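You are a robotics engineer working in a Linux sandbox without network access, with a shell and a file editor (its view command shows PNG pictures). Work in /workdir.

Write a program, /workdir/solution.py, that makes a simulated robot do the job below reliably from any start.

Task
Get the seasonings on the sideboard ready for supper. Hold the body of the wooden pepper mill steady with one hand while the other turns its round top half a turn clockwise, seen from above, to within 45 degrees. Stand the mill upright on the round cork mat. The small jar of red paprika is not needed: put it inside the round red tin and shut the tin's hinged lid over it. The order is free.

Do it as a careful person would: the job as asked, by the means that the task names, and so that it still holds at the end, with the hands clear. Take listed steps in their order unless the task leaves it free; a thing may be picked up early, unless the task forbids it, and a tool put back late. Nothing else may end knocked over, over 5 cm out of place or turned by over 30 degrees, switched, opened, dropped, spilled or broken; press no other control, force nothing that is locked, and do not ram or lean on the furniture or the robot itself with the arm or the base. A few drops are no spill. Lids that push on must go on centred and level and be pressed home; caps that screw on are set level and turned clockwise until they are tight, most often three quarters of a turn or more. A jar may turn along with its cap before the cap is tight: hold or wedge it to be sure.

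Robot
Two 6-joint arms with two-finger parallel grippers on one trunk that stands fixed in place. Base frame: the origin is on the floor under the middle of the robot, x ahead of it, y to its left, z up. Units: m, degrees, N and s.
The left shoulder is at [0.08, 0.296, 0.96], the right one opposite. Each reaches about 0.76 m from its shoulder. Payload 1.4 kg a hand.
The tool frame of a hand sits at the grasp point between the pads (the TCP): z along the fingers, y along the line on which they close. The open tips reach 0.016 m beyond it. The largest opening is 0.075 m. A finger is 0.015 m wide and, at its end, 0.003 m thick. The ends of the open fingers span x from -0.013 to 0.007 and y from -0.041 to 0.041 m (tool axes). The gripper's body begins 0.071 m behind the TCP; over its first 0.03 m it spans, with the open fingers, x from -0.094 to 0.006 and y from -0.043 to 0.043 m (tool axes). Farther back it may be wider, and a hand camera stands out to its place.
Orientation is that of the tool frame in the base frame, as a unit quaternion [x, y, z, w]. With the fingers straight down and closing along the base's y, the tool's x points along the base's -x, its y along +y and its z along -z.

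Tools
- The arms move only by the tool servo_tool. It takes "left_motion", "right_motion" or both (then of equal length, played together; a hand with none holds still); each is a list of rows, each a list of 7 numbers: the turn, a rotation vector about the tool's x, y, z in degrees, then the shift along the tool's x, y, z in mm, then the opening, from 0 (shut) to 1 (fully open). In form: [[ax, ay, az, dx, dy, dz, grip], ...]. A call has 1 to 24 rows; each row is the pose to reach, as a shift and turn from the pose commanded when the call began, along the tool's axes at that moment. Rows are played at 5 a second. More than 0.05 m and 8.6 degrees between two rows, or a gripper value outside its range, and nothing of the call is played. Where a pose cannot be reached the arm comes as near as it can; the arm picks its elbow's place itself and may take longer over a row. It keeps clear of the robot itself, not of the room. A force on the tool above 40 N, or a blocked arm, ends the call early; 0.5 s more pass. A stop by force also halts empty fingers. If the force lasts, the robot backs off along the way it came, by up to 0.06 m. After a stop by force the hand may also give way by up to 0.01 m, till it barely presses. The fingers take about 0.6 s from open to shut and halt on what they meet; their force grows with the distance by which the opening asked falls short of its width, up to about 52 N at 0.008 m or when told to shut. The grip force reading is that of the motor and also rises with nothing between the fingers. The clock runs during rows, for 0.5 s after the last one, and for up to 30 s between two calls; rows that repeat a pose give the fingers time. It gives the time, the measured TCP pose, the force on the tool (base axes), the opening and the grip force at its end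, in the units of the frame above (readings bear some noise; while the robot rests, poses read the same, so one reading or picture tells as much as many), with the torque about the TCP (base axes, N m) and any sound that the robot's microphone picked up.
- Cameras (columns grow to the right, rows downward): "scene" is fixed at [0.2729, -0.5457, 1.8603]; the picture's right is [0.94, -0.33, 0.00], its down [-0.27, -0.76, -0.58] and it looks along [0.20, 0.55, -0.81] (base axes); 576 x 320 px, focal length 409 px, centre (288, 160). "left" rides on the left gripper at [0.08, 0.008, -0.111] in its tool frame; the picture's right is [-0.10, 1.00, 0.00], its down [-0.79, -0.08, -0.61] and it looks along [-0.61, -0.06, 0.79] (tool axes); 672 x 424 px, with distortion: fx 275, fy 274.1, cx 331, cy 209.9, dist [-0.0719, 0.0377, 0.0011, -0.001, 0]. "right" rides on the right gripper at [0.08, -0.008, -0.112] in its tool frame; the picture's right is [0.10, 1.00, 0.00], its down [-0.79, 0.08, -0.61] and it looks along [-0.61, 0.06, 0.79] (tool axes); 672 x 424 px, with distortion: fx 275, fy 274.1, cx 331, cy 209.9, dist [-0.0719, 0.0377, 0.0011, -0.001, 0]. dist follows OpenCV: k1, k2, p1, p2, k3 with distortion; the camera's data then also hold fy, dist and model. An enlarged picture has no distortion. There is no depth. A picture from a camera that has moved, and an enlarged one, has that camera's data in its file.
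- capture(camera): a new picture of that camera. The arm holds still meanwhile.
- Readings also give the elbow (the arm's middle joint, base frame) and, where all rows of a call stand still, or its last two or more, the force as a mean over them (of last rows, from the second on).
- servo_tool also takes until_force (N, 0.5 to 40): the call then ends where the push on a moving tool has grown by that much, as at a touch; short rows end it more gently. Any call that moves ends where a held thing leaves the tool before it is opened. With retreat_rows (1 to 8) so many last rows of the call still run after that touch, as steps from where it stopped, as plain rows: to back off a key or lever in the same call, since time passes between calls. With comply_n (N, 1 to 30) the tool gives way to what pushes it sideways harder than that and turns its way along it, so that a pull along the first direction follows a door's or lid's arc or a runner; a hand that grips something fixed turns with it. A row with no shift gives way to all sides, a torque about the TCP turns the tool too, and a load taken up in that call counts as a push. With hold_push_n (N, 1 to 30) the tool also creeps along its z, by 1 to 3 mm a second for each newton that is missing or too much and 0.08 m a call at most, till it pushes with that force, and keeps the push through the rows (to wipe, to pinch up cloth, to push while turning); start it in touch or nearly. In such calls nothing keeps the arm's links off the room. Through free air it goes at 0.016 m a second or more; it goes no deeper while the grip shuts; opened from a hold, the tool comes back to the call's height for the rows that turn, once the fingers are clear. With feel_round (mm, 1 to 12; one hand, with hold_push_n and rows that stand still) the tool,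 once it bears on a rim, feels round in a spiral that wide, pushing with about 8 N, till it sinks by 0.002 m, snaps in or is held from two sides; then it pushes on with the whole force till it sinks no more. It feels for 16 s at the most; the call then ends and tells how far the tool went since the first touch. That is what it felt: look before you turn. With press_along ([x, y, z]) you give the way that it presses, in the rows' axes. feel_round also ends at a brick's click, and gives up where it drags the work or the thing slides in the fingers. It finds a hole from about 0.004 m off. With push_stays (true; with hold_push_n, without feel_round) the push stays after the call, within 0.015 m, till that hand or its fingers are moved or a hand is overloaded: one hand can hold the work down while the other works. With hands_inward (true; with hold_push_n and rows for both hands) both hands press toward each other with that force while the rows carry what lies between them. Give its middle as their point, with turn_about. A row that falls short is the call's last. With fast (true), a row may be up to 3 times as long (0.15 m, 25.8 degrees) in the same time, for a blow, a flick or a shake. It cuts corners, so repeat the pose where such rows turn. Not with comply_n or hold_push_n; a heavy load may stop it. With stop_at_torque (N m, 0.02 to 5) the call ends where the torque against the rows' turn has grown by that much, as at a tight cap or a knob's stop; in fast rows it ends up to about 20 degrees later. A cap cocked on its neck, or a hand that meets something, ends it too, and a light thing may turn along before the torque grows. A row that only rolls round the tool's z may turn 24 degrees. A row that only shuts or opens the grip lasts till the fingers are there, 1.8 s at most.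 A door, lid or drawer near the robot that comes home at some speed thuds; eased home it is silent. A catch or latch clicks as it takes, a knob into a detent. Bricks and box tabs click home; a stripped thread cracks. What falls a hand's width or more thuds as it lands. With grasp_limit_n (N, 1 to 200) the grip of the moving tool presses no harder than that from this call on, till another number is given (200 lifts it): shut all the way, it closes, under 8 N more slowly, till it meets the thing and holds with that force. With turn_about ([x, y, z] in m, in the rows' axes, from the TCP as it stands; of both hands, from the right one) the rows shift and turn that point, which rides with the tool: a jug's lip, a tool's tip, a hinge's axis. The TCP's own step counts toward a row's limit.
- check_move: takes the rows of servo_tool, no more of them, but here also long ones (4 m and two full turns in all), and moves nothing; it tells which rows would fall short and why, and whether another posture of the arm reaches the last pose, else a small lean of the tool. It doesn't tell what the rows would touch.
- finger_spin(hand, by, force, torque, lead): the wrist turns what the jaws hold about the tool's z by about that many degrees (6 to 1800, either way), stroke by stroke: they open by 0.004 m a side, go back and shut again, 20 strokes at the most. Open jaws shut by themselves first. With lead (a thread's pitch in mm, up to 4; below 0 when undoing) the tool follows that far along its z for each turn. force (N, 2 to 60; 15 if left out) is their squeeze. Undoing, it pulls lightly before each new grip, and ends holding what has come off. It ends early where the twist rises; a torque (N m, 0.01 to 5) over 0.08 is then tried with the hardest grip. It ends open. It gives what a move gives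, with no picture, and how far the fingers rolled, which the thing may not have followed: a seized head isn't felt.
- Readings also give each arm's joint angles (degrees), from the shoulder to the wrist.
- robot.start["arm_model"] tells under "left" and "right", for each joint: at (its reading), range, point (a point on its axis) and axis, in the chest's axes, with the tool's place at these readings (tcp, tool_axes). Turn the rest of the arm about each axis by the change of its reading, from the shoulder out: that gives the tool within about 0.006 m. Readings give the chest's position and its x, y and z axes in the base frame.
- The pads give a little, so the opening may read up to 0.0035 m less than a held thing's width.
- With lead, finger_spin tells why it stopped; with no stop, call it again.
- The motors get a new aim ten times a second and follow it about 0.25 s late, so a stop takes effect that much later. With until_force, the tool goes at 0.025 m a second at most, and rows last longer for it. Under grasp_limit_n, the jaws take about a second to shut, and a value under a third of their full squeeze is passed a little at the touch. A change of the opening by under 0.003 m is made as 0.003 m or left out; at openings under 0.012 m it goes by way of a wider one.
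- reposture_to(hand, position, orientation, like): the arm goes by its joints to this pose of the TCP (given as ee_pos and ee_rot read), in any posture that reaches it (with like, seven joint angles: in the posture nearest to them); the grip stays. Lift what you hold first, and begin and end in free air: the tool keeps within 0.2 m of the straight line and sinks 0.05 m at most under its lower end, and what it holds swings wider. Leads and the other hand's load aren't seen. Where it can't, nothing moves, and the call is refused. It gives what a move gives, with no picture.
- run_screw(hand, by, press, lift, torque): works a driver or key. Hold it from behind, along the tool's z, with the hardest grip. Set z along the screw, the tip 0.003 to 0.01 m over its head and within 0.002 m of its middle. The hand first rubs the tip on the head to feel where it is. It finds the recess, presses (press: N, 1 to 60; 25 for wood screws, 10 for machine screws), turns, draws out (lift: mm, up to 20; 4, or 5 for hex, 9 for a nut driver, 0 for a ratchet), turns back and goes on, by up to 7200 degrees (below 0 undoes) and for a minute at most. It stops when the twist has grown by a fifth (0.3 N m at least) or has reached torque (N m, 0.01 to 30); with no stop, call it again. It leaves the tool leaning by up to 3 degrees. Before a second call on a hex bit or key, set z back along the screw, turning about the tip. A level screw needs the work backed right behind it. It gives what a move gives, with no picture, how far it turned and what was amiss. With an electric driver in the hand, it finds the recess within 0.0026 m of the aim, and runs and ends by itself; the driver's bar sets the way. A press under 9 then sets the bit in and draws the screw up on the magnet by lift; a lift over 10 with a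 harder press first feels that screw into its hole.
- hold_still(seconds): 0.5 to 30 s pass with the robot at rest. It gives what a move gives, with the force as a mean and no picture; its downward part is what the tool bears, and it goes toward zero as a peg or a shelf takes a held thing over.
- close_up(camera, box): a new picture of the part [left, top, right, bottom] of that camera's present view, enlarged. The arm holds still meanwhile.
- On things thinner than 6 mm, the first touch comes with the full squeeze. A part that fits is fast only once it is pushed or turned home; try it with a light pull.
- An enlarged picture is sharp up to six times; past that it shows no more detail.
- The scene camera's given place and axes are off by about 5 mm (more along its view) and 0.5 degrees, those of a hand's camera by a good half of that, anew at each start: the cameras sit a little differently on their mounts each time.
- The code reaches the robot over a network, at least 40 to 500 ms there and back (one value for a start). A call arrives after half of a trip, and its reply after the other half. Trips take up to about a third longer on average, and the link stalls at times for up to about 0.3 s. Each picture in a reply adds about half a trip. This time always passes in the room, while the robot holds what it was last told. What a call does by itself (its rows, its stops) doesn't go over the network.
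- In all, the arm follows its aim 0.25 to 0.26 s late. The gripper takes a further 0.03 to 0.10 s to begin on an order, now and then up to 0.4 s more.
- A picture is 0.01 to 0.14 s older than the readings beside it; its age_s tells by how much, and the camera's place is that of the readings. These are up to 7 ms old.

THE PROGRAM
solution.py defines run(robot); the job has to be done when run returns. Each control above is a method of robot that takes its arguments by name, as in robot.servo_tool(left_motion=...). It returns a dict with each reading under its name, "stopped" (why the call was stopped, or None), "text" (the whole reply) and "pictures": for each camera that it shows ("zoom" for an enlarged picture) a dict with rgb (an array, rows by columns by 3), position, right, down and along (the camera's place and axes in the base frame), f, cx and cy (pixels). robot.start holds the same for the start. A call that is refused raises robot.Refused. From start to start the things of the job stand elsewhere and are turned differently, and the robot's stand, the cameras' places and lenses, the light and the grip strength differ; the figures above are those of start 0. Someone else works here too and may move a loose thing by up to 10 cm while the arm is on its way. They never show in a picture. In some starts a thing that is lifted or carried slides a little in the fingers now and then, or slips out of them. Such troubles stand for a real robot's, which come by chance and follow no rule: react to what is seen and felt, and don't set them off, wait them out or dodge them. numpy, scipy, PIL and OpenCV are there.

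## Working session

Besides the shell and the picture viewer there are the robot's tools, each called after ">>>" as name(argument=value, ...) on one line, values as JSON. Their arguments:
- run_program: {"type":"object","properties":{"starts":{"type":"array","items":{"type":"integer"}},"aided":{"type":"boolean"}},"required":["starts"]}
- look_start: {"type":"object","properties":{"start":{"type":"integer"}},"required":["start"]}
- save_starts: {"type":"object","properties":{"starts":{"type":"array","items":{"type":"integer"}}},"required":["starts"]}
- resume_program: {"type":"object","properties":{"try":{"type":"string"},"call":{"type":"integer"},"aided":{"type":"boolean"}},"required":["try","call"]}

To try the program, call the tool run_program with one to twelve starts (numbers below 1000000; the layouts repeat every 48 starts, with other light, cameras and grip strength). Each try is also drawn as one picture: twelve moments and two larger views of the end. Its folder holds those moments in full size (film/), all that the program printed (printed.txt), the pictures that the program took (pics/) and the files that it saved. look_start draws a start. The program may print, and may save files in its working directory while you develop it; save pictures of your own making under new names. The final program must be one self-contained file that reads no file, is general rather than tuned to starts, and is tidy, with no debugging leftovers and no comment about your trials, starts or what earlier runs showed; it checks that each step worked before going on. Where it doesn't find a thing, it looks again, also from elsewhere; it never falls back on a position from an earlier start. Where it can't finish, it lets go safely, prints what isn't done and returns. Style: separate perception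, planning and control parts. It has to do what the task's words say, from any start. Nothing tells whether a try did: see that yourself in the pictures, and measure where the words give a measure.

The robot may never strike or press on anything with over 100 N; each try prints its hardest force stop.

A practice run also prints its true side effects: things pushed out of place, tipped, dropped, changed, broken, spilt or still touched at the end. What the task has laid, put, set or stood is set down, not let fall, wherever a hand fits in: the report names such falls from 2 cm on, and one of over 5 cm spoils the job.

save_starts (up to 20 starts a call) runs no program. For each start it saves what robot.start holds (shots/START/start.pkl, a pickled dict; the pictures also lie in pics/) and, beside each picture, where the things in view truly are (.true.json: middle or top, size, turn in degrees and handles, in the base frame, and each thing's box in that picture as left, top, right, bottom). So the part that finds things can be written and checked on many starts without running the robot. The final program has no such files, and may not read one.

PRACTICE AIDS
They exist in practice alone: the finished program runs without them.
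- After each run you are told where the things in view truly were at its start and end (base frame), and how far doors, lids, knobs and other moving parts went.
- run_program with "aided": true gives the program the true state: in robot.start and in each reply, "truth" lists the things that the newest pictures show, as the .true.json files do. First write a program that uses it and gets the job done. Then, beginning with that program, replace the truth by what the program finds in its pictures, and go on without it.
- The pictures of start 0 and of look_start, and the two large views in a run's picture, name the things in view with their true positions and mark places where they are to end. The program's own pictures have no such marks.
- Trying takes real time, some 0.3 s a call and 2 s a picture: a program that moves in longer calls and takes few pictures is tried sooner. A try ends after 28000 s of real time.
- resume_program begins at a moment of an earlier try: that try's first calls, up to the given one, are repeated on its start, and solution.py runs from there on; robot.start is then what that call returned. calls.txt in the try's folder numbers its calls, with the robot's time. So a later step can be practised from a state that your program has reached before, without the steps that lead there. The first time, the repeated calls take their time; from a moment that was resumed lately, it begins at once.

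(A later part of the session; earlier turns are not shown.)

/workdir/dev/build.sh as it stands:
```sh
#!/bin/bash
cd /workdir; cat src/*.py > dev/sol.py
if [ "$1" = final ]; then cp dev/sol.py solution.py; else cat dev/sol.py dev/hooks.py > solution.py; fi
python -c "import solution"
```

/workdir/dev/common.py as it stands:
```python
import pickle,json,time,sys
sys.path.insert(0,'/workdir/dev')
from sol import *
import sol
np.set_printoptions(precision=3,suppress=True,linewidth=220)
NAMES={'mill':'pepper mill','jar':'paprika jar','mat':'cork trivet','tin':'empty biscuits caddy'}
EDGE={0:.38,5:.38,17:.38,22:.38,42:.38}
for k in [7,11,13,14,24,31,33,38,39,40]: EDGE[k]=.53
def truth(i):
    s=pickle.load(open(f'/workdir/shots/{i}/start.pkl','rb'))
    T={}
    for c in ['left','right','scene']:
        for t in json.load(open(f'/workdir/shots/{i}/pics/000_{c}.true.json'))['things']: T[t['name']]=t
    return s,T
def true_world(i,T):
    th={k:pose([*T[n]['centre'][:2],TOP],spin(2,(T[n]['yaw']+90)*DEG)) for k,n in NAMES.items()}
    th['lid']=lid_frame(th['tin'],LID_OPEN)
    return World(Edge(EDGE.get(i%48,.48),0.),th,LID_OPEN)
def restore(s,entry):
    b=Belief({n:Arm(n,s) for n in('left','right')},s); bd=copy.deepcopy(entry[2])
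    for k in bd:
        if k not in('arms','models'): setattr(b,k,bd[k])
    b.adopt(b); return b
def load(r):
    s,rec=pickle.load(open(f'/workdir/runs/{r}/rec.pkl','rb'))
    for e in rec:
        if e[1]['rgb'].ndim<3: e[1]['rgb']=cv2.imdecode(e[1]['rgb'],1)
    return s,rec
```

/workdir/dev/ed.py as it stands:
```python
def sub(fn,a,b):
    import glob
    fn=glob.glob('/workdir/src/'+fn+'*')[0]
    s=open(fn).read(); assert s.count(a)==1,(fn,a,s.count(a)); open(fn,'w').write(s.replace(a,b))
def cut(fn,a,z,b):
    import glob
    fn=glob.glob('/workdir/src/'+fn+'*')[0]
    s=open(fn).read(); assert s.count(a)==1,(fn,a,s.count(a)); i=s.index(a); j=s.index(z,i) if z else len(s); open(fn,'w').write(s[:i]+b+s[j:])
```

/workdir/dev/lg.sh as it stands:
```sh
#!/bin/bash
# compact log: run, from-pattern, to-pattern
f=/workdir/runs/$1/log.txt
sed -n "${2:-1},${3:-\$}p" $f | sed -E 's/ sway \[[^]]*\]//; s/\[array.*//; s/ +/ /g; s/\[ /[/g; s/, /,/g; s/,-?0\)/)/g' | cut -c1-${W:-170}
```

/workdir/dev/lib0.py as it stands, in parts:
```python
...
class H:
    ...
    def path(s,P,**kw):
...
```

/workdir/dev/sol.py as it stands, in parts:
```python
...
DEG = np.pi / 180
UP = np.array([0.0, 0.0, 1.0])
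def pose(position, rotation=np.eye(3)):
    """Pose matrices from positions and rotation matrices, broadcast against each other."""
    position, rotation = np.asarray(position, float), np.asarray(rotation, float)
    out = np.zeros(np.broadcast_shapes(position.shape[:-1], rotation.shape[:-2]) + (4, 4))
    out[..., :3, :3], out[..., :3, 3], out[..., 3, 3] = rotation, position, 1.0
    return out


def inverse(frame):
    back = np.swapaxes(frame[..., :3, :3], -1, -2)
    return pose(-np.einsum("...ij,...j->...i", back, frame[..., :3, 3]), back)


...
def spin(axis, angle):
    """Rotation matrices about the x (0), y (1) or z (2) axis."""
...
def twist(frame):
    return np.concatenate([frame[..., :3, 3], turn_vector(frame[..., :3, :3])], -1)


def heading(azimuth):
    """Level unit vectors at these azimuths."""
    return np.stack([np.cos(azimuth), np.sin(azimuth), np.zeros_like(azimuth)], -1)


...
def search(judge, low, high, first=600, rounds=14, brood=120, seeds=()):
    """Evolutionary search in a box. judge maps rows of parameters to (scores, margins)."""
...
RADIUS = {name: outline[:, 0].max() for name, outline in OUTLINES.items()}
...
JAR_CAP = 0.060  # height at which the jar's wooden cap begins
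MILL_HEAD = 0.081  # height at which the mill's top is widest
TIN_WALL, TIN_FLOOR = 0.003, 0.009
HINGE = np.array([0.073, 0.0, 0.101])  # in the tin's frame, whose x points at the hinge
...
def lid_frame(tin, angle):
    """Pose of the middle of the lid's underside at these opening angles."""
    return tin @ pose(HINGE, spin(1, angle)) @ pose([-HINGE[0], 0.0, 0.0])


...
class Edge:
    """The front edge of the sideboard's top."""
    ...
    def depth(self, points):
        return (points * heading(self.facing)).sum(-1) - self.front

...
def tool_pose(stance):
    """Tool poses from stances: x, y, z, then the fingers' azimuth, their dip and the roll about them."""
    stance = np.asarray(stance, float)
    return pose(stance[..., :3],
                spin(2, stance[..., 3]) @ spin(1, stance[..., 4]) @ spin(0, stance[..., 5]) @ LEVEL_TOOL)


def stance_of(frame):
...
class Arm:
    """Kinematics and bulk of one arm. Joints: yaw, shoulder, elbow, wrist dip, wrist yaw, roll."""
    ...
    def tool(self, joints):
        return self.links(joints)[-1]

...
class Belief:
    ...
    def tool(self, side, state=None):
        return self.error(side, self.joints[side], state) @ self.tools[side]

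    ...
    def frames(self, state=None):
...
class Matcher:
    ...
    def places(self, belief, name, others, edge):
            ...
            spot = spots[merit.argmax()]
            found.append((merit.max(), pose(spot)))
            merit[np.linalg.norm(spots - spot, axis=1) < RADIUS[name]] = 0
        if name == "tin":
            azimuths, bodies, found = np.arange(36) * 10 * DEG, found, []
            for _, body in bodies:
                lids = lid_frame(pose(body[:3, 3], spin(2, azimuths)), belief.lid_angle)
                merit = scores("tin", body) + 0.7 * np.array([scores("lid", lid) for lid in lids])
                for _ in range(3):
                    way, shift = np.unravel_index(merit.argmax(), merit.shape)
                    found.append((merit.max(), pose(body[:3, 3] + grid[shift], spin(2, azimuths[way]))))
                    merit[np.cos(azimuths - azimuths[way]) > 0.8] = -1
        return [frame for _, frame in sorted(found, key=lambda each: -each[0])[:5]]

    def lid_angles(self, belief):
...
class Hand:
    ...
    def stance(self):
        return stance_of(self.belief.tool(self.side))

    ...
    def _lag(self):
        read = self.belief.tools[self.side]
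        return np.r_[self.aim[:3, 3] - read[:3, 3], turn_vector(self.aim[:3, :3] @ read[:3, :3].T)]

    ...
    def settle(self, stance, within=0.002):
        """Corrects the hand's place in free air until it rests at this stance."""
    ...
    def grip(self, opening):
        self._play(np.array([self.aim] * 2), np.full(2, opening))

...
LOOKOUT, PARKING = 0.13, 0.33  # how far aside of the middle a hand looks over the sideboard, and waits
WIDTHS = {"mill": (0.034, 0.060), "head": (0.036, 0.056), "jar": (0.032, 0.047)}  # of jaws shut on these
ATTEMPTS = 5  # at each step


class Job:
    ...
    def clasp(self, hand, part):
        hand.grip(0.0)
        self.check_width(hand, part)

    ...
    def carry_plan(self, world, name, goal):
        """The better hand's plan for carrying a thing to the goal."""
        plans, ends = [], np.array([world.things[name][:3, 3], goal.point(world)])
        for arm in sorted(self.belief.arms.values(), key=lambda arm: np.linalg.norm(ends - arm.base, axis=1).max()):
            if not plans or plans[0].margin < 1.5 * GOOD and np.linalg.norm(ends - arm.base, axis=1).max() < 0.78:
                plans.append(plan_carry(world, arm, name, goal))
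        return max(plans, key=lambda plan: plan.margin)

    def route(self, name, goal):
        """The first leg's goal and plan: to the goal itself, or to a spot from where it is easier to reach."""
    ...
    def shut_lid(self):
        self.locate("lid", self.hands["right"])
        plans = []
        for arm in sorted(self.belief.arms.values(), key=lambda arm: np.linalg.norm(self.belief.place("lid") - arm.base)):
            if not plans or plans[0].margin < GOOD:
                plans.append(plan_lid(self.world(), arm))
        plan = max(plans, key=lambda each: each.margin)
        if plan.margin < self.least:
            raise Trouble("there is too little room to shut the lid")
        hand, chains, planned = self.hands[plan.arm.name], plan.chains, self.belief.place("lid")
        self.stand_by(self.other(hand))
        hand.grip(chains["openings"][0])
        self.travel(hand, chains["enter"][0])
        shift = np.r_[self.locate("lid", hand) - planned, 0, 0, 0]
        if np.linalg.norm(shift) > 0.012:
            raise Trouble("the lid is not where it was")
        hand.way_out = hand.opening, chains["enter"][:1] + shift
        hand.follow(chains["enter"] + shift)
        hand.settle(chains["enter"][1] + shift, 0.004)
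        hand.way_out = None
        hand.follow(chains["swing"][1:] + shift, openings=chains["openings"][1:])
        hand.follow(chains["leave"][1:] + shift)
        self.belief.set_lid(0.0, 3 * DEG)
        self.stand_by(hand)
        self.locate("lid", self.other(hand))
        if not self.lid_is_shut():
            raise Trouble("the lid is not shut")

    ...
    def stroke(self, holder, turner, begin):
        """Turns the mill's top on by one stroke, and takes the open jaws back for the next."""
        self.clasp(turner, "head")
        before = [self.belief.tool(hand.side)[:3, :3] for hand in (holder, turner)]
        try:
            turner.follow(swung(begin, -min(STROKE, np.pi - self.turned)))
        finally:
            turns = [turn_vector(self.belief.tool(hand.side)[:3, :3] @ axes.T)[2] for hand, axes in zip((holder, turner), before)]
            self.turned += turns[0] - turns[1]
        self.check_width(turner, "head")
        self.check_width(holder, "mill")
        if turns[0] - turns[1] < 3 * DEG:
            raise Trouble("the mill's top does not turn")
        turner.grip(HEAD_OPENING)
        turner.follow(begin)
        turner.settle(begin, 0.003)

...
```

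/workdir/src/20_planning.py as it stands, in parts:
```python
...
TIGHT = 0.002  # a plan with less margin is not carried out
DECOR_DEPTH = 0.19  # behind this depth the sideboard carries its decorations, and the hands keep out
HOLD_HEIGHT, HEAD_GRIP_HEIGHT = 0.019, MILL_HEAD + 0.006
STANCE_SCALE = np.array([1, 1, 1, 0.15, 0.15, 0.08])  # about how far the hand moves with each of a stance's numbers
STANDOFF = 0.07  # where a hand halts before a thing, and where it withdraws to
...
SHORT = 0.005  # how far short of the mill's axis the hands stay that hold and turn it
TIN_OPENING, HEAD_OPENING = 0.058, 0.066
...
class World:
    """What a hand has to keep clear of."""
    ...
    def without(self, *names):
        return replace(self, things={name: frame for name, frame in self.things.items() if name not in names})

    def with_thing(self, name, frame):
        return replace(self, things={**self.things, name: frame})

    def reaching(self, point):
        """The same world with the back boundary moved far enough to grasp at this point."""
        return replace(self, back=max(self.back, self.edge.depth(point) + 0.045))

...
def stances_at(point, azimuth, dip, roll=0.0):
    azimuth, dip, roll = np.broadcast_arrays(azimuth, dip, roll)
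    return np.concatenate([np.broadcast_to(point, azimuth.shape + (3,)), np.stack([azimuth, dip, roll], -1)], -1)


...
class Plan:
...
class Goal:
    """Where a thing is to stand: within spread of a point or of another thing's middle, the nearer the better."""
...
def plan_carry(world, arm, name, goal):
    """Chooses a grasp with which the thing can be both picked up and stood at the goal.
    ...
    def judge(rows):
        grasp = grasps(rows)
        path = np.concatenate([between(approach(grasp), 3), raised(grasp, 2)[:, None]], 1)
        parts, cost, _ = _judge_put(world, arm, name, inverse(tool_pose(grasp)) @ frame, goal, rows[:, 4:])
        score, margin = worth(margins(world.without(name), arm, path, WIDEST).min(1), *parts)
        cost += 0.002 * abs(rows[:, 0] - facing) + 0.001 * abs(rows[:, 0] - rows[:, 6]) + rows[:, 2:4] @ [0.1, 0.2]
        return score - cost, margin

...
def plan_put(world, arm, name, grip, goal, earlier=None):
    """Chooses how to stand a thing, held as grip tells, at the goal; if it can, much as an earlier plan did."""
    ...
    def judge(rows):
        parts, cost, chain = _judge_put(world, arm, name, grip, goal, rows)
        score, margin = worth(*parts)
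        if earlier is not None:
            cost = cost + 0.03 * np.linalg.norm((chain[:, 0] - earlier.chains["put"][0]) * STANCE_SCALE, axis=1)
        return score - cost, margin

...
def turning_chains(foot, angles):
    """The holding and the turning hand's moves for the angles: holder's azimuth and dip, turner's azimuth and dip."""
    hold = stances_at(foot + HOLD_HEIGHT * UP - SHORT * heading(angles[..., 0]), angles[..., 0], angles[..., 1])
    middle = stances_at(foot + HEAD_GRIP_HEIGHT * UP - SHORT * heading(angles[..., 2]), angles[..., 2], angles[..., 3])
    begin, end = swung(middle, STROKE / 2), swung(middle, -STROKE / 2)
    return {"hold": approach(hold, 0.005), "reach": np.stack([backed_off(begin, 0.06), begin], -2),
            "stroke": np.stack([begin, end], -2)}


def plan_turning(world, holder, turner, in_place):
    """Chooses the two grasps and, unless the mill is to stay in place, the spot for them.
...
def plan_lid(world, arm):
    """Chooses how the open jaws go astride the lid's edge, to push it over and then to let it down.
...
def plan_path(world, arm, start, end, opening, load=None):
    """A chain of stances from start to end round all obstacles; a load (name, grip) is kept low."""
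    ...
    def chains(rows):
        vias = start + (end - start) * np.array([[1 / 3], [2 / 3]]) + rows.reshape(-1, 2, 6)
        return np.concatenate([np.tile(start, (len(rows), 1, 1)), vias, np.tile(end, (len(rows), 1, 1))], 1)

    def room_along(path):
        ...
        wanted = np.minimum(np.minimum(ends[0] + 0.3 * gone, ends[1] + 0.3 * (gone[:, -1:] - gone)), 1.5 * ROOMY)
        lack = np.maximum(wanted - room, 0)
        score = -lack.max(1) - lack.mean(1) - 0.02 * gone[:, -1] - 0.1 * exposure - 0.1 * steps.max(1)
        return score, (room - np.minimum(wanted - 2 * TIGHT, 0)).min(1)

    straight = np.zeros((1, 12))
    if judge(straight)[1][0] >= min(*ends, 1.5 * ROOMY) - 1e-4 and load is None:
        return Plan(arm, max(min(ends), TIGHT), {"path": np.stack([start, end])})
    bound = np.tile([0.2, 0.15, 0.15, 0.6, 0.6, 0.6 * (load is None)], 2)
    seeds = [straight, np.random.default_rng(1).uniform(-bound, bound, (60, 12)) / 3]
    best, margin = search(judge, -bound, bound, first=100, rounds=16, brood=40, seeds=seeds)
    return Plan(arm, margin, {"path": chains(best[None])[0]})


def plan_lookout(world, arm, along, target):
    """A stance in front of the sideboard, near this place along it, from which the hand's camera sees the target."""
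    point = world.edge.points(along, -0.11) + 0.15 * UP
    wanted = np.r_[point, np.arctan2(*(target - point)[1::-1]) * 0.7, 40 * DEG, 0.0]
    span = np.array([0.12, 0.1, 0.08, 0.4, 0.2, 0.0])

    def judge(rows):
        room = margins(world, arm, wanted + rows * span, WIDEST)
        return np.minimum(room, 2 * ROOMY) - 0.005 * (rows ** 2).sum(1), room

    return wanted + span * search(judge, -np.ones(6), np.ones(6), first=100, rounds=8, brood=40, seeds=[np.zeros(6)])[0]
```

```bash
cd /workdir; dev/lg.sh 020_start157 '/== shut_lid/' '/plan_turning.*zzz/' | sed -n '8,34p' | cut -c1-175; echo ...;  dev/lg.sh 020_start157 '/== turn_top/' | cut -c1-175 | sed -n '2,40p'
```

```text
 plan_carry left margin 20.0 1.0s {'pick': [708,181,972,-11,34,0],'put': [616,177,972,-11,34,0]}
 plan_path left margin 39.0 0.0s {}
 t120 l 12 [637,196,990,-11,34,0] lag [1.4 -1.8 -2.7] [0.1 0.1 0.2] w75.0 F [-3.4 1.9 1. ] 
 see 17 left ['mill'] tin(618,-313) mat(609,411) mill*(708,180) lid-0 | chi1 mill 0.93/1.0 mat 0.89/0.1
 t125 l 3 [666,189,985,-11,33,0] lag [0.3 -1.4 -4.2] [-0.1 0.6 0.2] w75.0 F [-8.9 2.3 -2.4] 
 see 18 left ['mill'] tin(618,-313) mat(609,411) mill*(708,180) lid-0 | chi0 mill 0.92/1.0
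 t127 l 4 [707,182,977,-11,33,0] lag [0.5 -1.6 -5.1] [0. 0.6 0.2] w75.0 F [-15.8 2.5 -4.4] 
 t128 l 1 [709,180,972,-11,34,0] lag [-0.3 -1.7 -5.1] [-0.1 0.7 0.1] w75.0 F [0. 1.7 -1.1] 
 t130 l 2 [709,180,971,-11,34,0] lag [-0.6 -1.5 -4.6] [-0.1 0.6 0.1] w50.7 F [-8.4 1.8 -0.5] 
 t132 l 3 [701,182,974,-11,36,0] lag [1.9 -0.7 17.8] [-0.3 -2.3 -0.1] w50.7 F [-4.3 1.3 -1.8] 
 t133 l 1 [703,181,974,-11,35,0] lag [5. -0.9 25.2] [-0.6 -3.7 0. ] w50.7 F [-2.9 1.1 -2.2] 
 t134 l 1 [708,180,983,-10,33,0] lag [3. -0.1 23.1] [-0.5 -3.2 0. ] w51.2 F [-2.1 0.3 0.5] 
 see 19 left tin(618,-313) mat(609,410) mill*(704,181,3) lid-0 | chi3 mill 0.91/0.6 tilt 1
 plan_put left margin 20.0 0.3s {'put': [620,176,980,-11,34,0]}
 plan_path left margin 14.5 0.8s {}
 t140 l 9 [617,177,983,-10,35,0] lag [4. -1.6 18.9] [-0.6 -3. -0.3] w50.6 F [10.5 -2. 0.8] 
 see 20 left tin(618,-313) mat(609,410) mill*(612,179,3) lid-0 | chi1 mill 0.89/0.6 mat 0.94/0.1 tilt 1
 plan_put left margin 20.0 0.4s {'put': [620,176,980,-11,34,0]}
 t144 l 2 [620,177,981,-10,35,0] lag [-0. -1. -0.7] [-0.1 -0.2 -0.3] w50.6 F [4.7 -0.3 3.1] 
 t146 l 1 [622,177,981,-10,34,0] lag [-1.5 -0.9 -3.7] [0. 0.4 -0.3] w50.6 F [3.9 -1. 2.1] 
 t147 l 2 [621,176,981,-10,34,0] lag [-1.4 -0.8 -3.6] [0.2 0.2 -0.3] w74.6 F [1.2 -0.3 0.7] 
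 t149 l 7 [553,189,992,-11,35,0] lag [-1.6 0.1 3.8] [-0.1 -0.8 0. ] w74.6 F [7.5 -2. 0.7] 
 see 21 left ['mill'] tin*(618,-313) mat*(609,411) mill*(618,177) lid-0 | chi0 mill 0.96/1.0 tin 0.69/0.3 lid 0.94/0.1 mat 0.99/0.4
 plan_turning left margin -11.0 1.0s {'foot': [618.0,177.0,930.0],'angles': [-43.0,0.0,52.0,5.0]}
 plan_turning right margin 9.6 1.1s {'foot': [618.0,177.0,930.0],'angles': [23.0,0.0,-28.0,46.0]}
 plan_path left margin 35.2 0.0s {}
 t159 l 11 [421,329,1076,-33,41,-1] lag [-0.6 0.7 4.4] [0.1 -0.7 -0.3] w74.6 F [-3. -2.9 -4.7] 
...
 see 28 left ['mill'] tin(618,-313) mat*(609,411) mill*(618,180) lid*-0 | chi0 mill 0.83/1.0 lid 0.57/0.6 mat 0.99/0.6
 plan_carry left margin 20.0 1.0s {'pick': [618,180,972,-13,30,0],'put': [609,411,986,-13,30,0]}
 plan_path right margin 2.7 0.0s {}
 t271 r 26 [419,-332,1079,33,40,0] lag [1.2 1.7 1.1] [0.1 0. 0.5] w74.8 F [0. 1.1 -0.3] 
 t272 l 2 [423,330,1080,-33,40,0] lag [-3. -0.5 0.3] [-0.1 0.2 -0.1] w74.5 F [2.8 0.8 1.6] 
 plan_path left margin 38.6 0.0s {}
 t276 l 13 [546,198,984,-13,31,0] lag [3.4 -3.3 2.7] [-0.2 -1. 0.3] w74.5 F [-4.5 2.1 -1.7] 
 see 29 left ['mill'] tin*(618,-313) mat*(609,411) mill*(618,180) lid-0 | chi1 mill 0.93/1.0 tin 0.69/0.4 lid 0.95/0.2 mat 0.96/0.4
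 t280 l 3 [574,192,979,-13,31,0] lag [3.1 -2.3 1.6] [-0.1 -0.8 0.2] w74.5 F [-8.8 2.9 -0.9] 
 see 30 left ['mill'] tin(618,-313) mat*(609,411) mill*(618,180) lid-0 | chi0 mill 0.93/1.0 tin 0.70/0.2 lid 0.93/0.1 mat 0.91/0.3
 t283 l 4 [617,181,974,-13,30,0] lag [1. -1.2 -2.2] [-0. 0.4 0.2] w74.5 F [-6.5 1.9 -1.6] 
 t284 l 1 [617,180,971,-13,30,0] lag [1.6 -1.5 -1.6] [-0.1 0.5 0.4] w74.5 F [-4.4 3.1 -0.3] 
 t286 l 2 [617,180,972,-12,30,0] lag [1.2 -1.2 -2.4] [0. 0.4 -0.1] w50.7 F [-3.8 0.8 -0.3] 
 t287 l 2 [610,182,974,-12,32,0] lag [1.2 -0.6 18.2] [-0.5 -1.8 -0. ] w50.7 F [0.5 -0.1 -3.6] 
 t288 l 1 [610,182,975,-12,32,0] lag [5.6 -2. 25.6] [-1. -3.7 -0.1] w50.7 F [4.9 -0.3 -1.4] 
 t290 l 1 [616,181,984,-12,30,0] lag [3.9 -2.1 23.3] [-1. -3.6 -0.1] w50.5 F [2.2 -0.3 -0.5] 
 see 31 left tin(618,-314) mat(610,411) mill*(610,182,2) lid-0 | chi5 mill 0.90/0.6 tilt 1
 see 32 right ['mat'] tin*(618,-314) mat*(610,411) mill*(610,182,1) lid*0 | chi0 lid 0.49/0.9 tin 0.90/0.6 mill 0.82/0.4 mat 1.00/0.3 tilt 0
 plan_put left margin 20.0 0.4s {'put': [616,410,997,-13,30,0]}
 plan_path left margin 12.5 2.3s {}
 t299 l 13 [611,407,1008,-13,30,-1] lag [6.1 1.4 10.8] [0.3 -1.9 -0.4] w50.2 F [-7.7 -1.6 -3.7] 
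 see 33 left tin(619,-314) mat*(609,411) mill*(606,406,25) lid0 | chi4 mill 0.67/0.6 mat 1.00/0.4 tilt 1
 plan_put left margin 20.0 0.6s {'put': [615,410,996,-13,30,0]}
 t305 l 2 [611,405,996,-13,31,-1] lag [4. 4.1 0.5] [0.5 -1.1 -0.1] w50.2 F [1.1 0.8 2.9] 
 t306 l 1 [612,408,995,-13,31,-1] lag [3.1 2.1 -2.3] [0.5 -0.7 -0.2] w50.2 F [1.3 0.6 3. ] 
 t308 l 2 [613,407,995,-13,31,-1] lag [2.7 2.7 -2.5] [0.4 -0.6 -0.1] w75.0 F [-0.8 -0.7 1.6] 
 t310 l 7 [549,424,1008,-12,31,-1] lag [-2.1 1.2 3.5] [0.3 -0.4 -0.3] w75.0 F [5.1 1.2 0.1] 
 see 34 left ['mill'] tin(618,-313) mat*(609,411) mill*(605,409,14) lid0 | chi1 mill 0.72/1.0 mat 1.00/0.7
== stand_mill None turned 174 
 plan_path left margin 28.1 0.0s {}
 t316 l 10 [421,333,1074,-33,41,-1] lag [-0.3 -2.4 6.3] [0.4 -0.8 -0.8] w75.0 F [0.8 0.1 -3.2] 
== clear_hands None turned 174 
 see 35 left tin*(618,-313) mat*(609,411) mill*(605,408,14) lid*0 | chi4 mill 0.63/1.0 lid 0.58/1.0 tin 0.97/0.6 mat 0.98/0.5
 see 36 right tin*(619,-313) mat*(609,411) mill*(605,408,14) lid*0 | chi0 lid 0.50/0.9 tin 0.90/0.6 mill 0.56/1.0 mat 0.98/0.9
```

```bash
cd /workdir; export OMP_NUM_THREADS=1 OPENBLAS_NUM_THREADS=1; cat > /tmp/e.py <<'E'
import sys; sys.path.insert(0,'/workdir/dev')
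from ed import *
sub('20','''HOLD_HEIGHT, HEAD_GRIP_HEIGHT = 0.019, MILL_HEAD + 0.006
''','''HOLD_HEIGHT = 0.019  # where the mill's body is held
''')
sub('20','''    middle = stances_at(foot + HEAD_GRIP_HEIGHT * UP - SHORT * heading(angles[..., 2]), angles[..., 2], angles[..., 3])
''','''    height = MILL_NECK + 0.016 * np.sin(angles[..., 3:4]) + 0.007 * np.cos(angles[..., 3:4])  # the tips stay above it
    middle = stances_at(foot + height * UP - SHORT * heading(angles[..., 2]), angles[..., 2], angles[..., 3])
''')
sub('05','''MILL_HEAD = 0.081  # height at which the mill's top is widest
''','''MILL_NECK = 0.072  # a height between the body's shoulder and the widest part of the mill's top
''')
sub('40','''WIDTHS = {"mill": (0.034, 0.060), "head": (0.036, 0.056), "jar": (0.032, 0.047)}  # of jaws shut on these
''','''WIDTHS = {"mill": (0.034, 0.060), "head": (0.036, 0.056), "jar": (0.032, 0.047)}  # of jaws shut on these
SHOULDER_WIDTH = 0.0498  # jaws that stay wider than this have caught the mill's body along with its top
''')
sub('40','''        self.clasp(turner, "head")
        before =''','''        self.clasp(turner, "head")
        for _ in range(2):
            if turner.width > SHOULDER_WIDTH:
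                turner.grip(HEAD_OPENING)
                begin[2] = turner.stance[2] + 0.005
                turner.settle(begin)
                self.clasp(turner, "head")
        before =''')
sub('30','''        for _ in range(3):
            miss = twist(inverse(tool_pose(stance)) @ self.belief.tool(self.side))
            if np.linalg.norm(miss[:3]) < within and np.linalg.norm(miss[3:]) < 2 * DEG:
                return
            self.trim = self._lag()
''','''        for share in (0.9, 0.8, 0.7, 0.7):
            miss = twist(inverse(tool_pose(stance)) @ self.belief.tool(self.side))
            if np.linalg.norm(miss[:3]) < within and np.linalg.norm(miss[3:]) < 2 * DEG:
                return
            self.trim = self.trim + share * (self._lag() - self.trim)
''')
E
python /tmp/e.py; dev/build.sh; cat > dev/study6.py <<'E'
from common import *
import types
def disturb(w,name,rng,maxd=.21):
    for _ in range(200):
        f=w.things[name]; p=f[:3,3]+rng.uniform(.03,.1)*heading(np.array(rng.uniform(0,7)))
        g=pose(p,spin(2,rng.uniform(-25,25)*DEG)@f[:3,:3]); d=w.edge.depth(p)
        if d<RADIUS[name]*.8 or d>maxd: continue
        if any(np.linalg.norm(p[:2]-o[:2,3])<RADIUS[name]+RADIUS[n]+.015 for n,o in w.things.items() if n not in(name,'lid')): continue
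        w=w.with_thing(name,g)
        return w.with_thing('lid',lid_frame(w.things['tin'],w.lid_angle))
    return w
def job(s,w):
    j=Job.__new__(Job); j.belief=types.SimpleNamespace(arms={n:Arm(n,s) for n in('left','right')}); j.world=lambda:w; j.least=-1; return j
if __name__=='__main__':
  for i in map(int,sys.argv[2:]):
    s,T=truth(i); w0=true_world(i,T); rng=np.random.default_rng(i+100*int(sys.argv[1]))
    w=disturb(w0,'tin',rng); j=job(s,w); goal=Goal('tin',.03,.05); t=time.time()
    leg,p=j.route('jar',goal); m=p.margin
    if leg is not goal: m=min(m,j.carry_plan(w.with_thing('jar',pose(leg.target)),'jar',goal).margin)
    L=[plan_lid(w.without('jar'),a).margin*1e3 for a in list(j.belief.arms.values())[::-1][:1]]
    if L[0]<8: L.append(plan_lid(w.without('jar'),j.belief.arms['left']).margin*1e3)
    f=w.things['tin']
    print('%2d tin(%.0f,%.0f) d%.0f yaw %4.0f | jar %s %5.1f %s| lid %s'%(i,*f[:2,3]*1e3,w.edge.depth(f[:3,3])*1e3,np.arctan2(f[1,0],f[0,0])/DEG,p.arm.name[0],m*1e3,'relay ' if leg is not goal else '',np.round(L,1)),'BAD' if min(m*1e3,max(L))<3 else '',flush=True)
E
cd dev; (python study6.py 0 $(seq 0 2 47) > /tmp/a.txt &  python study6.py 0 $(seq 1 2 47) > /tmp/b.txt; wait); cat /tmp/a.txt /tmp/b.txt | sort -n
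```

```text
 0 tin(445,-185) d65 yaw  -63 | jar r  17.1 | lid [20.] 
 1 tin(607,-198) d127 yaw  -16 | jar r  15.3 | lid [19.4] 
 2 tin(587,-152) d107 yaw   90 | jar l  11.2 relay | lid [20.] 
 3 tin(546,-236) d66 yaw  -47 | jar r  18.2 | lid [20.] 
 4 tin(618,-181) d138 yaw -138 | jar r  13.1 | lid [20.] 
 5 tin(514,-292) d134 yaw -179 | jar r  16.0 | lid [16.1] 
 6 tin(595,-260) d115 yaw   71 | jar r  17.4 | lid [20.] 
 7 tin(668,-235) d138 yaw -147 | jar r   9.5 | lid [20.] 
 8 tin(578,-222) d98 yaw  171 | jar r  14.4 | lid [20.] 
 9 tin(541,-143) d61 yaw  109 | jar r   9.4 | lid [20.] 
10 tin(576,-64) d96 yaw  -54 | jar l  10.9 | lid [20.] 
11 tin(596,-241) d66 yaw -171 | jar r  13.5 | lid [17.1] 
12 tin(586,-132) d106 yaw  166 | jar r   8.2 | lid [20.] 
13 tin(705,-334) d175 yaw   87 | jar r   4.5 | lid [20.] 
14 tin(592,-296) d62 yaw  147 | jar r  15.4 | lid [20.] 
15 tin(640,-290) d160 yaw  -74 | jar r  10.1 | lid [20.] 
16 tin(560,-215) d80 yaw -121 | jar r  15.8 | lid [20.] 
17 tin(497,-115) d117 yaw -113 | jar r  13.2 | lid [20.] 
18 tin(554,-260) d74 yaw -108 | jar r  16.7 | lid [20.] 
19 tin(607,-93) d127 yaw  163 | jar l   6.6 relay | lid [20.] 
20 tin(581,-128) d101 yaw  -97 | jar r  10.0 | lid [20.] 
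21 tin(578,-152) d98 yaw -155 | jar r  14.9 | lid [19.6] 
22 tin(469,-136) d89 yaw  -40 | jar l  -4.2 | lid [20.] BAD
23 tin(541,-288) d61 yaw  133 | jar r  17.7 | lid [20.] 
24 tin(693,-293) d163 yaw -148 | jar r   3.0 | lid [20.] 
25 tin(605,-228) d125 yaw -121 | jar r  15.6 | lid [20.] 
26 tin(640,-242) d160 yaw  155 | jar r   6.2 | lid [20.] 
27 tin(561,-191) d81 yaw -104 | jar r  15.7 | lid [20.] 
28 tin(674,-316) d194 yaw -178 | jar r  -2.1 | lid [  6.8 -25. ] BAD
29 tin(592,-194) d112 yaw -170 | jar r  13.4 | lid [18.1] 
30 tin(601,-279) d121 yaw  101 | jar r  14.3 | lid [20.] 
31 tin(695,-237) d165 yaw   75 | jar r   5.5 | lid [20.] 
32 tin(553,-238) d73 yaw   93 | jar l   8.6 relay | lid [20.] 
33 tin(598,-84) d68 yaw -127 | jar l  10.8 relay | lid [20.] 
34 tin(592,-286) d112 yaw  141 | jar r  17.3 | lid [20.] 
35 tin(563,-362) d83 yaw  -64 | jar r  17.3 | lid [20.] 
36 tin(538,-263) d58 yaw -155 | jar r  17.2 | lid [20.] 
37 tin(541,-327) d61 yaw  -27 | jar r  17.0 | lid [20.] 
38 tin(666,-242) d136 yaw  -43 | jar r  10.0 | lid [20.] 
39 tin(614,-305) d84 yaw -123 | jar r  13.9 | lid [20.] 
40 tin(615,-208) d85 yaw   12 | jar r  15.7 | lid [3.2 1.2] 
41 tin(640,-285) d160 yaw  173 | jar r   2.9 | lid [19.8] BAD
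42 tin(516,-233) d136 yaw   80 | jar r  15.1 | lid [20.] 
43 tin(666,-282) d186 yaw   66 | jar r   9.0 | lid [20.] 
44 tin(542,-191) d62 yaw  -58 | jar r   0.8 | lid [20.] BAD
45 tin(611,-212) d131 yaw -117 | jar r  15.4 | lid [20.] 
46 tin(648,-135) d168 yaw   57 | jar r   7.9 | lid [20.] 
47 tin(612,-410) d132 yaw   90 | jar r  14.5 | lid [20.] 
```

```bash
cd /workdir; dev/lg.sh 020_start155 '/== stand_mill/' | sed -n '16,70p' | cut -c1-150;  dev/lg.sh 019_start107 '/== survey/' '/== stow_jar T/' | tail -8 | cut -c1-150
```

```text
 t340 r 1 [613,-71,988,22,43,0] lag [2.5 -1. -1.6] [0.1 0.6 -0.4] w75.1 F [-7.5 -2.7 -2.7] 
 t342 r 1 [613,-71,992,22,43,0] lag [2.2 -1.2 -3.5] [0.1 0.6 -0.4] w75.1 F [-8.3 -2.4 -2.1] 
 t343 r 2 [613,-71,993,22,43,0] lag [1.8 -1.5 -4.3] [-0.1 0.7 -0.2] w41.1 F [-2. -1.5 0.2] 
 t345 r 3 [604,-73,999,22,45,0] lag [3.1 -0.3 13.4] [0.8 -1.8 -0.1] w41.1 F [-9.7 -4.3 -5.2] 
 t346 r 1 [611,-72,1001,22,43,0] lag [2.8 -0.3 15. ] [0.9 -2.1 -0.2] w41.1 F [-2.2 -1.4 -2.7] 
 see 38 right tin*(634,-229) mat*(618,456) mill*(618,454,14) jar*(610,-72,8) lid105 | chi2 jar 0.93/0.7 tin 0.91/0.4 mill 0.79/0.5 mat 1.00/0.4 tilt 0
 plan_put right margin 6.5 1.2s {'put': [642,-224,1002,49,41,0]}
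 plan_path right margin 10.1 2.6s {}
 t359 r 27 [639,-239,1117,57,14,1] lag [1.9 -1.4 3.2] [0.1 -1.1 0.7] w41.1 F [-7.9 1.8 -4.3] 
 see 39 right tin(634,-229) mat*(618,456) mill*(618,454,14) jar*(653,-213,133) lid105 | chi4 lid 0.17/0.5 jar 0.75/0.7 tin 1.00/0.3 mill 0.61/1.0 mat 
 see 40 left ['tin'] tin*(634,-229) mat*(618,455) mill*(618,454,14) jar*(654,-212,135) lid*105 | chi3 mill 0.74/0.9 lid 0.87/0.9 jar 0.89/0.5 tin 0.91
 plan_put right margin 6.1 1.1s {'put': [640,-224,1001,49,41,0]}
 t367 r 12 [639,-226,1001,49,42,0] lag [1.1 1.5 -0.1] [0. -0.4 0.3] w41.1 F [-5.9 -0.7 -3. ] 
 t368 r 1 [641,-225,999,49,41,0] lag [-1. 1.1 -0.8] [0.1 0.1 0.2] w41.1 F [7.6 -1.5 3.5] 
 t369 r 1 [641,-225,999,49,41,-1] lag [-0.9 1. -4.9] [-0. 0.6 0.1] w41.1 F [9.3 -1.1 5.1] 
 t371 r 2 [642,-224,1001,48,41,-1] lag [-1.5 0.6 -6.5] [-0.2 0.9 0.2] w57.7 F [5.3 -0.3 2.6] 
 t374 r 10 [639,-237,1104,56,18,0] lag [-1.4 -0.9 7.2] [0.4 -0.4 0. ] w57.7 F [-2.2 0. -0.7] 
 see 41 right tin(635,-229) mat*(618,455) mill*(618,454,14) lid105 | chi4 lid 0.29/0.6 tin 0.92/0.4 mill 0.63/1.0 mat 0.99/0.7
 wood 34
 see 42 scene tin*(635,-229) mat(617,456) mill(617,454,14) lid*105 | chi1 lid 0.78/0.8 tin 0.87/0.8 sway 
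 wood 1287
== stow_jar None turned 175 
 see 43 right ['lid'] tin(635,-229) mat*(617,456) mill*(617,454,14) lid105 | chi0 lid 0.08/0.7 tin 0.99/0.5 mill 0.63/1.0 mat 0.99/0.7
 see 44 left ['lid'] tin*(636,-229) mat*(617,456) mill*(617,455,14) lid*105 | chi0 mill 0.71/0.9 lid 0.87/0.9 tin 0.93/0.9 mat 1.00/0.4
 plan_lid right margin 20.0 4.2s {'swing': [657,-282,1083,56,3,68]}
 t385 r 2 [638,-237,1104,56,18,0] lag [-1.2 -0.5 6.8] [0.4 -0.3 0.2] w57.7 F [3. -0.5 0.4] 
 plan_path right margin 14.8 1.3s {}
 t392 r 24 [504,-343,1145,60,17,-27] lag [0. 3.1 2.4] [0.3 -0.3 0.3] w57.7 F [0.8 -0.3 0.5] 
 see 45 right ['lid'] tin(636,-229) mat*(617,456) mill*(617,455,14) lid105 | chi1 lid 0.41/1.0 tin 0.93/0.1 mill 0.61/1.0 mat 0.99/0.7
 see 46 left ['lid'] tin*(636,-229) mat*(617,456) mill*(617,455,14) lid*105 | chi0 mill 0.72/0.9 lid 0.78/1.0 tin 0.92/0.9 mat 0.98/0.4
 t399 r 8 [533,-292,1128,60,17,-27] lag [-0.6 1. 1.6] [-0.5 0. -0.1] w57.7 F [5.5 -6.3 2.9] 
 t406 r 31 [656,-287,1089,54,3,66] lag [0.8 5.4 -6.6] [0.7 1. 0.9] w57.7 F [-4. 0.2 0.6] 
 t408 r 5 [632,-322,1079,55,3,68] lag [-3.5 -1. 5.7] [-0.1 -0.6 0.2] w57.7 F [7.3 -3. 0.9] {'heard': 'thud'}
 plan_path right margin 16.3 0.0s {}
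 t414 r 22 [427,-331,1080,34,40,0] lag [-2.5 1.3 0.4] [-0.4 0.1 -0.1] w57.7 F [4.3 -2.1 3.5] 
 see 47 left ['lid'] tin*(635,-229) mat*(617,456) mill*(617,455,14) lid*0 | chi1 mill 0.72/0.9 lid 0.61/1.0 tin 0.89/0.6 mat 0.99/0.4
== shut_lid None turned 175 
== clear_hands None turned 175 
 see 48 left tin*(635,-229) mat*(617,456) mill*(617,455,14) lid*0 | chi0 mill 0.73/0.9 lid 0.62/1.0 tin 0.89/0.6 mat 0.99/0.4
 see 49 right tin*(635,-229) mat*(617,456) mill*(617,455,14) lid*0 | chi2 lid 0.58/0.9 tin 0.99/0.6 mill 0.62/1.0 mat 1.00/0.9
== survey None turned 0 
 see 5 left ['jar'] tin*(635,-231) mat*(616,454) mill*(710,79) jar*(632,-106) lid*105 | chi0 mill 0.90/1.0 jar 0.79/1.0 lid 0.83/1.0 tin 0.93/0.7 mat 
 plan_carry right margin 4.9 2.5s {'pick': [632,-106,990,-5,39,0],'put': [642,-221,999,54,39,0]}
 plan_carry right margin 3.6 3.3s {'pick': [590,-30,990,31,30,0],'put': [644,-213,999,63,30,0]}
 plan_carry right margin 5.9 3.3s {'pick': [590,20,990,41,39,0],'put': [640,-225,1000,50,41,0]}
 plan_carry right margin 5.3 2.5s {'pick': [630,-70,990,15,37,0],'put': [642,-222,1000,53,39,0]}
 plan_carry right margin 4.4 2.4s {'pick': [590,180,990,43,21,0],'put': [644,-213,1002,62,31,0]}
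== stow_jar Trouble('there is too little room to carry the jar') turned 0 
```

```bash
cd /workdir; grep -n -B9 -A3 'no clear way' runs/020_start155/log.txt runs/019_start107/log.txt | sed -E 's/^runs[^ ]*//; s/ sway \[[^]]*\]//; s/\[array.*//; s/ +/ /g; s/\[ /[/g; s/, /,/g' | cut -c1-150
```

```text
 see 11 right ['jar'] tin*(634,-229,0) mat(621,455,0) mill*(660,42,-0) jar*(632,-104,0) lid105 | chi1 jar 0.96/1.0 lid 0.91/0.2 tin 0.89/0.4 mill 0.89
 t87 r 4 [631,-104,994,-3,33,0] lag [1. -0.7 -3.7] [-0.2 0.7 0. ] w75.1 F [-8. -3.4 -2.9] 
 t88 r 1 [632,-104,990,-4,33,0] lag [1.2 -1.1 -3.5] [0. 0.5 0.3] w75.1 F [-3.2 -0.3 -0.6] 
 t90 r 2 [632,-103,990,-3,33,0] lag [1.2 -1.6 -3.4] [0.1 0.5 -0.1] w40.7 F [-5.7 -1.7 0.2] 
 t91 r 3 [624,-103,992,-4,35,-1] lag [1.2 0.3 17.9] [0.7 -2. -0.3] w40.7 F [3.8 1.5 -0.4] 
 t92 r 1 [627,-103,1001,-3,34,-1] lag [2.4 0.3 16.8] [1. -2.4 -0.2] w40.7 F [5.5 1.9 0.5] 
 see 12 right tin*(634,-229,0) mat(621,455,0) mill*(661,43,-0) jar*(629,-106,10) lid105 | chi4 jar 0.99/0.7 tin 0.76/0.4 mill 0.78/1.0 tilt 1
 plan_put right margin 5.8 0.7s {'put': [639,-223,1000,51,41,0]}
 plan_path right margin -3.1 1.6s {}
 stow_jar Trouble('the right hand has no clear way') turned 0 
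 see 13 right tin*(634,-229,0) mat(621,455,0) mill*(661,43,-0) jar*(629,-105,10) lid105 | chi0 jar 0.99/0.7 tin 0.75/0.5 mill 0.82/1.0 tilt 1
 plan_put right margin 20.0 0.4s {'put': [614,-70,989,-5,34,0]}
 plan_path right margin 22.0 0.8s {}
--
 see 10 right ['jar'] tin*(632,-232,0) mat(615,454,0) mill*(709,77,-0) jar*(630,-107,-0) lid105 | chi1 lid 0.98/0.2 jar 0.98/1.0 tin 0.88/0.5 mill 0.8
 t103 r 4 [628,-106,994,-3,39,0] lag [1.2 -1.5 -4. ] [-0.3 0.7 -0. ] w75.0 F [-8.2 -3.7 -2.6] 
 t104 r 1 [630,-107,990,-4,40,0] lag [1. -1.6 -3.9] [-0.3 0.6 0.3] w75.0 F [-5.5 -1.9 -1.9] 
 t106 r 2 [630,-107,990,-3,40,0] lag [0.9 -1.5 -3.9] [-0.2 0.6 -0. ] w40.9 F [-4.6 -1.1 0.3] 
 t107 r 2 [627,-108,1009,-4,41,-1] lag [3.1 0.8 1.2] [0.3 -0.6 0. ] w40.9 F [-9.5 -3.4 -4.1] 
 t108 r 1 [630,-107,995,-4,41,0] lag [3.3 0.8 5.7] [0.6 -1.3 0. ] w40.8 F [-1.1 -0.2 0.3] 
 see 11 right tin*(632,-232,0) mat(615,454,0) mill*(709,78,-0) jar*(629,-107,5) lid105 | chi2 jar 0.99/0.7 tin 0.73/0.4 mill 0.84/1.0 tilt 1
 plan_put right margin 6.1 1.2s {'put': [638,-226,999,49,42,0]}
 plan_path right margin -10.2 2.3s {}
 stow_jar Trouble('the right hand has no clear way') turned 0 
 see 12 right tin*(632,-232,0) mat(615,454,0) mill*(708,78,-0) jar*(629,-107,5) lid105 | chi0 jar 1.00/0.7 tin 0.73/0.4 mill 0.83/1.0 tilt 1
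 plan_put right margin 20.0 0.4s {'put': [590,-30,989,6,40,0]}
 plan_path right margin 16.4 1.3s {}
```

```bash
cd /workdir; export OMP_NUM_THREADS=1 OPENBLAS_NUM_THREADS=1; cat > /tmp/e.py <<'E'
import sys; sys.path.insert(0,'/workdir/dev')
from ed import *
sub('20','''        vias = start + (end - start) * np.array([[1 / 3], [2 / 3]]) + rows.reshape(-1, 2, 6)
        return np.concatenate([np.tile(start, (len(rows), 1, 1)), vias, np.tile(end, (len(rows), 1, 1))], 1)
''','''        detours = np.pad(rows.reshape(len(rows), -1, 6), ((0, 0), (1, 1), (0, 0)))
        return np.linspace(start, end, detours.shape[1]) + detours
''')
cut('20','''    bound = np.tile([0.2, 0.15''','''

def plan_lookout''','''    plans = []
    for vias, brood, rounds in ((2, 40, 16), (2, 120, 22), (3, 160, 26)):
        bound = np.tile([0.2, 0.15, 0.15, 0.6, 0.6, 0.6 * (load is None)], vias)
        seeds = [0 * bound, np.random.default_rng(1).uniform(-bound, bound, (2 * brood, len(bound))) / 3]
        best, margin = search(judge, -bound, bound, first=2 * brood, rounds=rounds, brood=brood, seeds=seeds)
        plans.append(Plan(arm, margin, {"path": chains(best[None])[0]}))
        if margin > max(min(*ends, 3 * TIGHT) - 0.001, TIGHT):
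            break
    return max(plans, key=lambda plan: plan.margin)
''')
E
python /tmp/e.py; dev/build.sh; cat > dev/study7.py <<'E'
from common import *
_s=sol.search
for r,k in (('020_start155',13),('019_start107',12)):
    s,rec=load(r); b=restore(s,rec[k]); w=World(Edge(*rec[k][4]),b.frames(),b.lid_angle); A=b.arms['right']; ld=b.load('right')
    p=plan_put(w,A,*ld,Goal('tin',.03,.05)); st=stance_of(b.tool('right')); end=p.chains['put'][0]
    def S(*a,**k):
        t=time.time(); o=_s(*a,**k); print('  search %.1f %.1fs'%(o[1]*1e3,time.time()-t)); return o
    sol.search=S
    q=plan_path(w.reaching(st[:3]).reaching(end[:3]).without('jar'),A,st,end,.041,ld); sol.search=_s
    print(p.margin*1e3,q.margin*1e3); print((q.chains['path']*[1e3,1e3,1e3,57.3,57.3,57.3]).round())
E
cd dev; python study7.py
```

```text
  search 4.0 2.8s
3.2690467431677126 4.0
[[ 628. -105.  999.   -4.   34.   -1.]
 [ 602.  -60. 1112.   13.   20.   -1.]
 [ 643.  -35. 1223.   57.   -4.   -0.]
 [ 647. -189. 1110.   62.    7.   -0.]]
  search 4.0 2.2s
3.639078718778617 4.0
[[ 630. -107.  994.   -3.   41.   -1.]
 [ 548.  -53. 1038.  -23.   25.   -0.]
 [ 628. -112. 1124.  -22.   11.   -0.]
 [ 628. -212. 1110.  -36.   26.   -0.]]
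```

```bash
cd /workdir; export OMP_NUM_THREADS=1 OPENBLAS_NUM_THREADS=1; cat > dev/bench.py <<'E'
from study6 import *
old=sol.search
def mk(kind,seed):
    def s0(judge, low, high, first=600, rounds=14, brood=120, seeds=()):
        rng = np.random.default_rng(seed)
        low, high = np.asarray(low, float), np.asarray(high, float)
        trials = np.vstack([*seeds, rng.uniform(low, high, (first, len(low)))])
        scores, rooms = np.hstack([judge(part) for part in np.array_split(trials, len(trials) // brood + 1)])
        if kind=='de2': rounds,brood=rounds*2,brood//2
        for step in range(rounds):
            if kind=='old':
                best = np.argsort(-scores)[:brood // (4 + step) + 2]
                spread = (high - low) * 0.2 * 0.82 ** step * (rng.random((brood, len(low))) < 0.6)
                young = np.clip(trials[rng.choice(best, brood)] + spread * rng.normal(size=spread.shape), low, high)
            else:
                best = np.argsort(-scores)[:int(brood*(.5-.3*step/rounds))]
                a=trials[best[(rng.random(brood)**2*len(best)).astype(int)]]; b,c=trials[rng.choice(best,(2,brood))]
                spread = (high - low) * 0.15 * 0.03 ** (step/rounds) * (rng.random((brood, len(low))) < 0.3)
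                young=np.clip(a+rng.uniform(0,.9,(brood,1))*(b-c)+spread*rng.normal(size=spread.shape),low,high)
            trials, (scores, rooms) = np.vstack([trials[best], young]), (np.r_[o[best], n] for o, n in zip((scores, rooms), judge(young)))
        S.append(scores.max())
        return trials[scores.argmax()], rooms[scores.argmax()]
    return s0
cases={}
for r,k in (('020_start155',13),('019_start107',12)):
    s,rec=load(r); b=restore(s,rec[k]); w=World(Edge(*rec[k][4]),b.frames(),b.lid_angle); A=b.arms['right']; ld=b.load('right')
    cases['put'+r[-3:]]=lambda w=w,A=A,ld=ld: plan_put(w,A,*ld,Goal('tin',.03,.05))
for i in (11,24,41,12):
    s,T=truth(i); w=disturb(true_world(i,T),'tin',np.random.default_rng(i)) if i!=11 else true_world(i,T); A=Arm('right',s)
    cases['carry%d'%i]=lambda w=w,A=A: plan_carry(w,A,'jar',Goal('tin',.03,.05))
for i in (40,28):
    s,T=truth(i); w=disturb(true_world(i,T),'tin',np.random.default_rng(i)).without('jar'); A=Arm('right',s)
    cases['lid%d'%i]=lambda w=w,A=A: plan_lid(w,A)
s,T=truth(14); w=true_world(14,T).without('jar'); w.things['lid']=lid_frame(w.things['tin'],0.); B=[Arm(n,s) for n in('left','right')]
cases['turn14']=lambda w=w,B=B: plan_turning(w,B[1],B[0],False)
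for n,f in list(cases.items())[int(sys.argv[1])::2]:
    o=n.ljust(8)
    for kind in ('old','de','de2'):
        M=[]; t=time.time(); Z=[]
        for seed in range(4):
            S=[]; sol.search=mk(kind,seed); M.append(f().margin*1e3); Z.append(max(S)*1e3)
        o+=' | %s %s sc %.1f %.1fs'%(kind,np.round(M,1),np.mean(Z),(time.time()-t)/4)
    print(o,flush=True)
E
cd dev; (python bench.py 0 > /tmp/a.txt &  python bench.py 1 > /tmp/b.txt; wait); cat /tmp/a.txt /tmp/b.txt
```

```text
put155   | old [3.3 5.9 3.7 4.5] sc 2.9 1.2s | de [5.3 4.2 4.3 1.6] sc 3.4 1.2s | de2 [0.9 5.4 5.9 2.9] sc 2.3 1.3s
carry11  | old [4.3 1.4 4.5 6.1] sc 0.6 2.9s | de [4.5 0.3 4.4 5.9] sc 1.8 2.9s | de2 [2.3 2.  4.5 4.4] sc 0.9 3.0s
carry41  | old [2.9 2.3 3.  2.8] sc 3.6 3.0s | de [3.  3.  2.9 3. ] sc 3.8 3.0s | de2 [3.3 3.1 3.1 3. ] sc 4.2 2.3s
lid40    | old [3.2 3.5 3.1 3.1] sc 4.6 2.7s | de [ 3.1  3.  10.1  3.2] sc 5.6 3.3s | de2 [3.2 5.9 3.2 2.9] sc 5.4 4.3s
turn14   | old [13.3 13.4 10.9 10.9] sc 14.9 2.0s | de [10.8 13.4 10.9 10.9] sc 15.0 1.9s | de2 [10.9 12.3 10.9 10.9] sc 14.7 2.1s
put107   | old [3.6 6.1 5.6 3.6] sc 4.5 1.3s | de [3.8 5.5 5.9 3.2] sc 4.6 1.3s | de2 [3.8 6.4 6.1 3.8] sc 4.9 1.4s
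carry24  | old [3.  5.1 2.4 3.3] sc 2.0 3.0s | de [5.  4.7 4.4 4.9] sc 3.0 3.0s | de2 [5.1 3.4 4.3 5.1] sc 3.1 3.0s
carry12  | old [ 8.2  7.8 -6.6  8.2] sc 0.4 2.9s | de [7.3 5.6 8.7 8.3] sc 2.4 2.9s | de2 [ 6.2 -3.9 -5.4  8.7] sc -1.4 3.0s
lid28    | old [6.8 7.9 6.4 7.2] sc -1.2 4.1s | de [5.8 8.4 7.7 8.1] sc -0.9 4.1s | de2 [6.3 8.2 7.2 7.8] sc -0.6 4.4s
```

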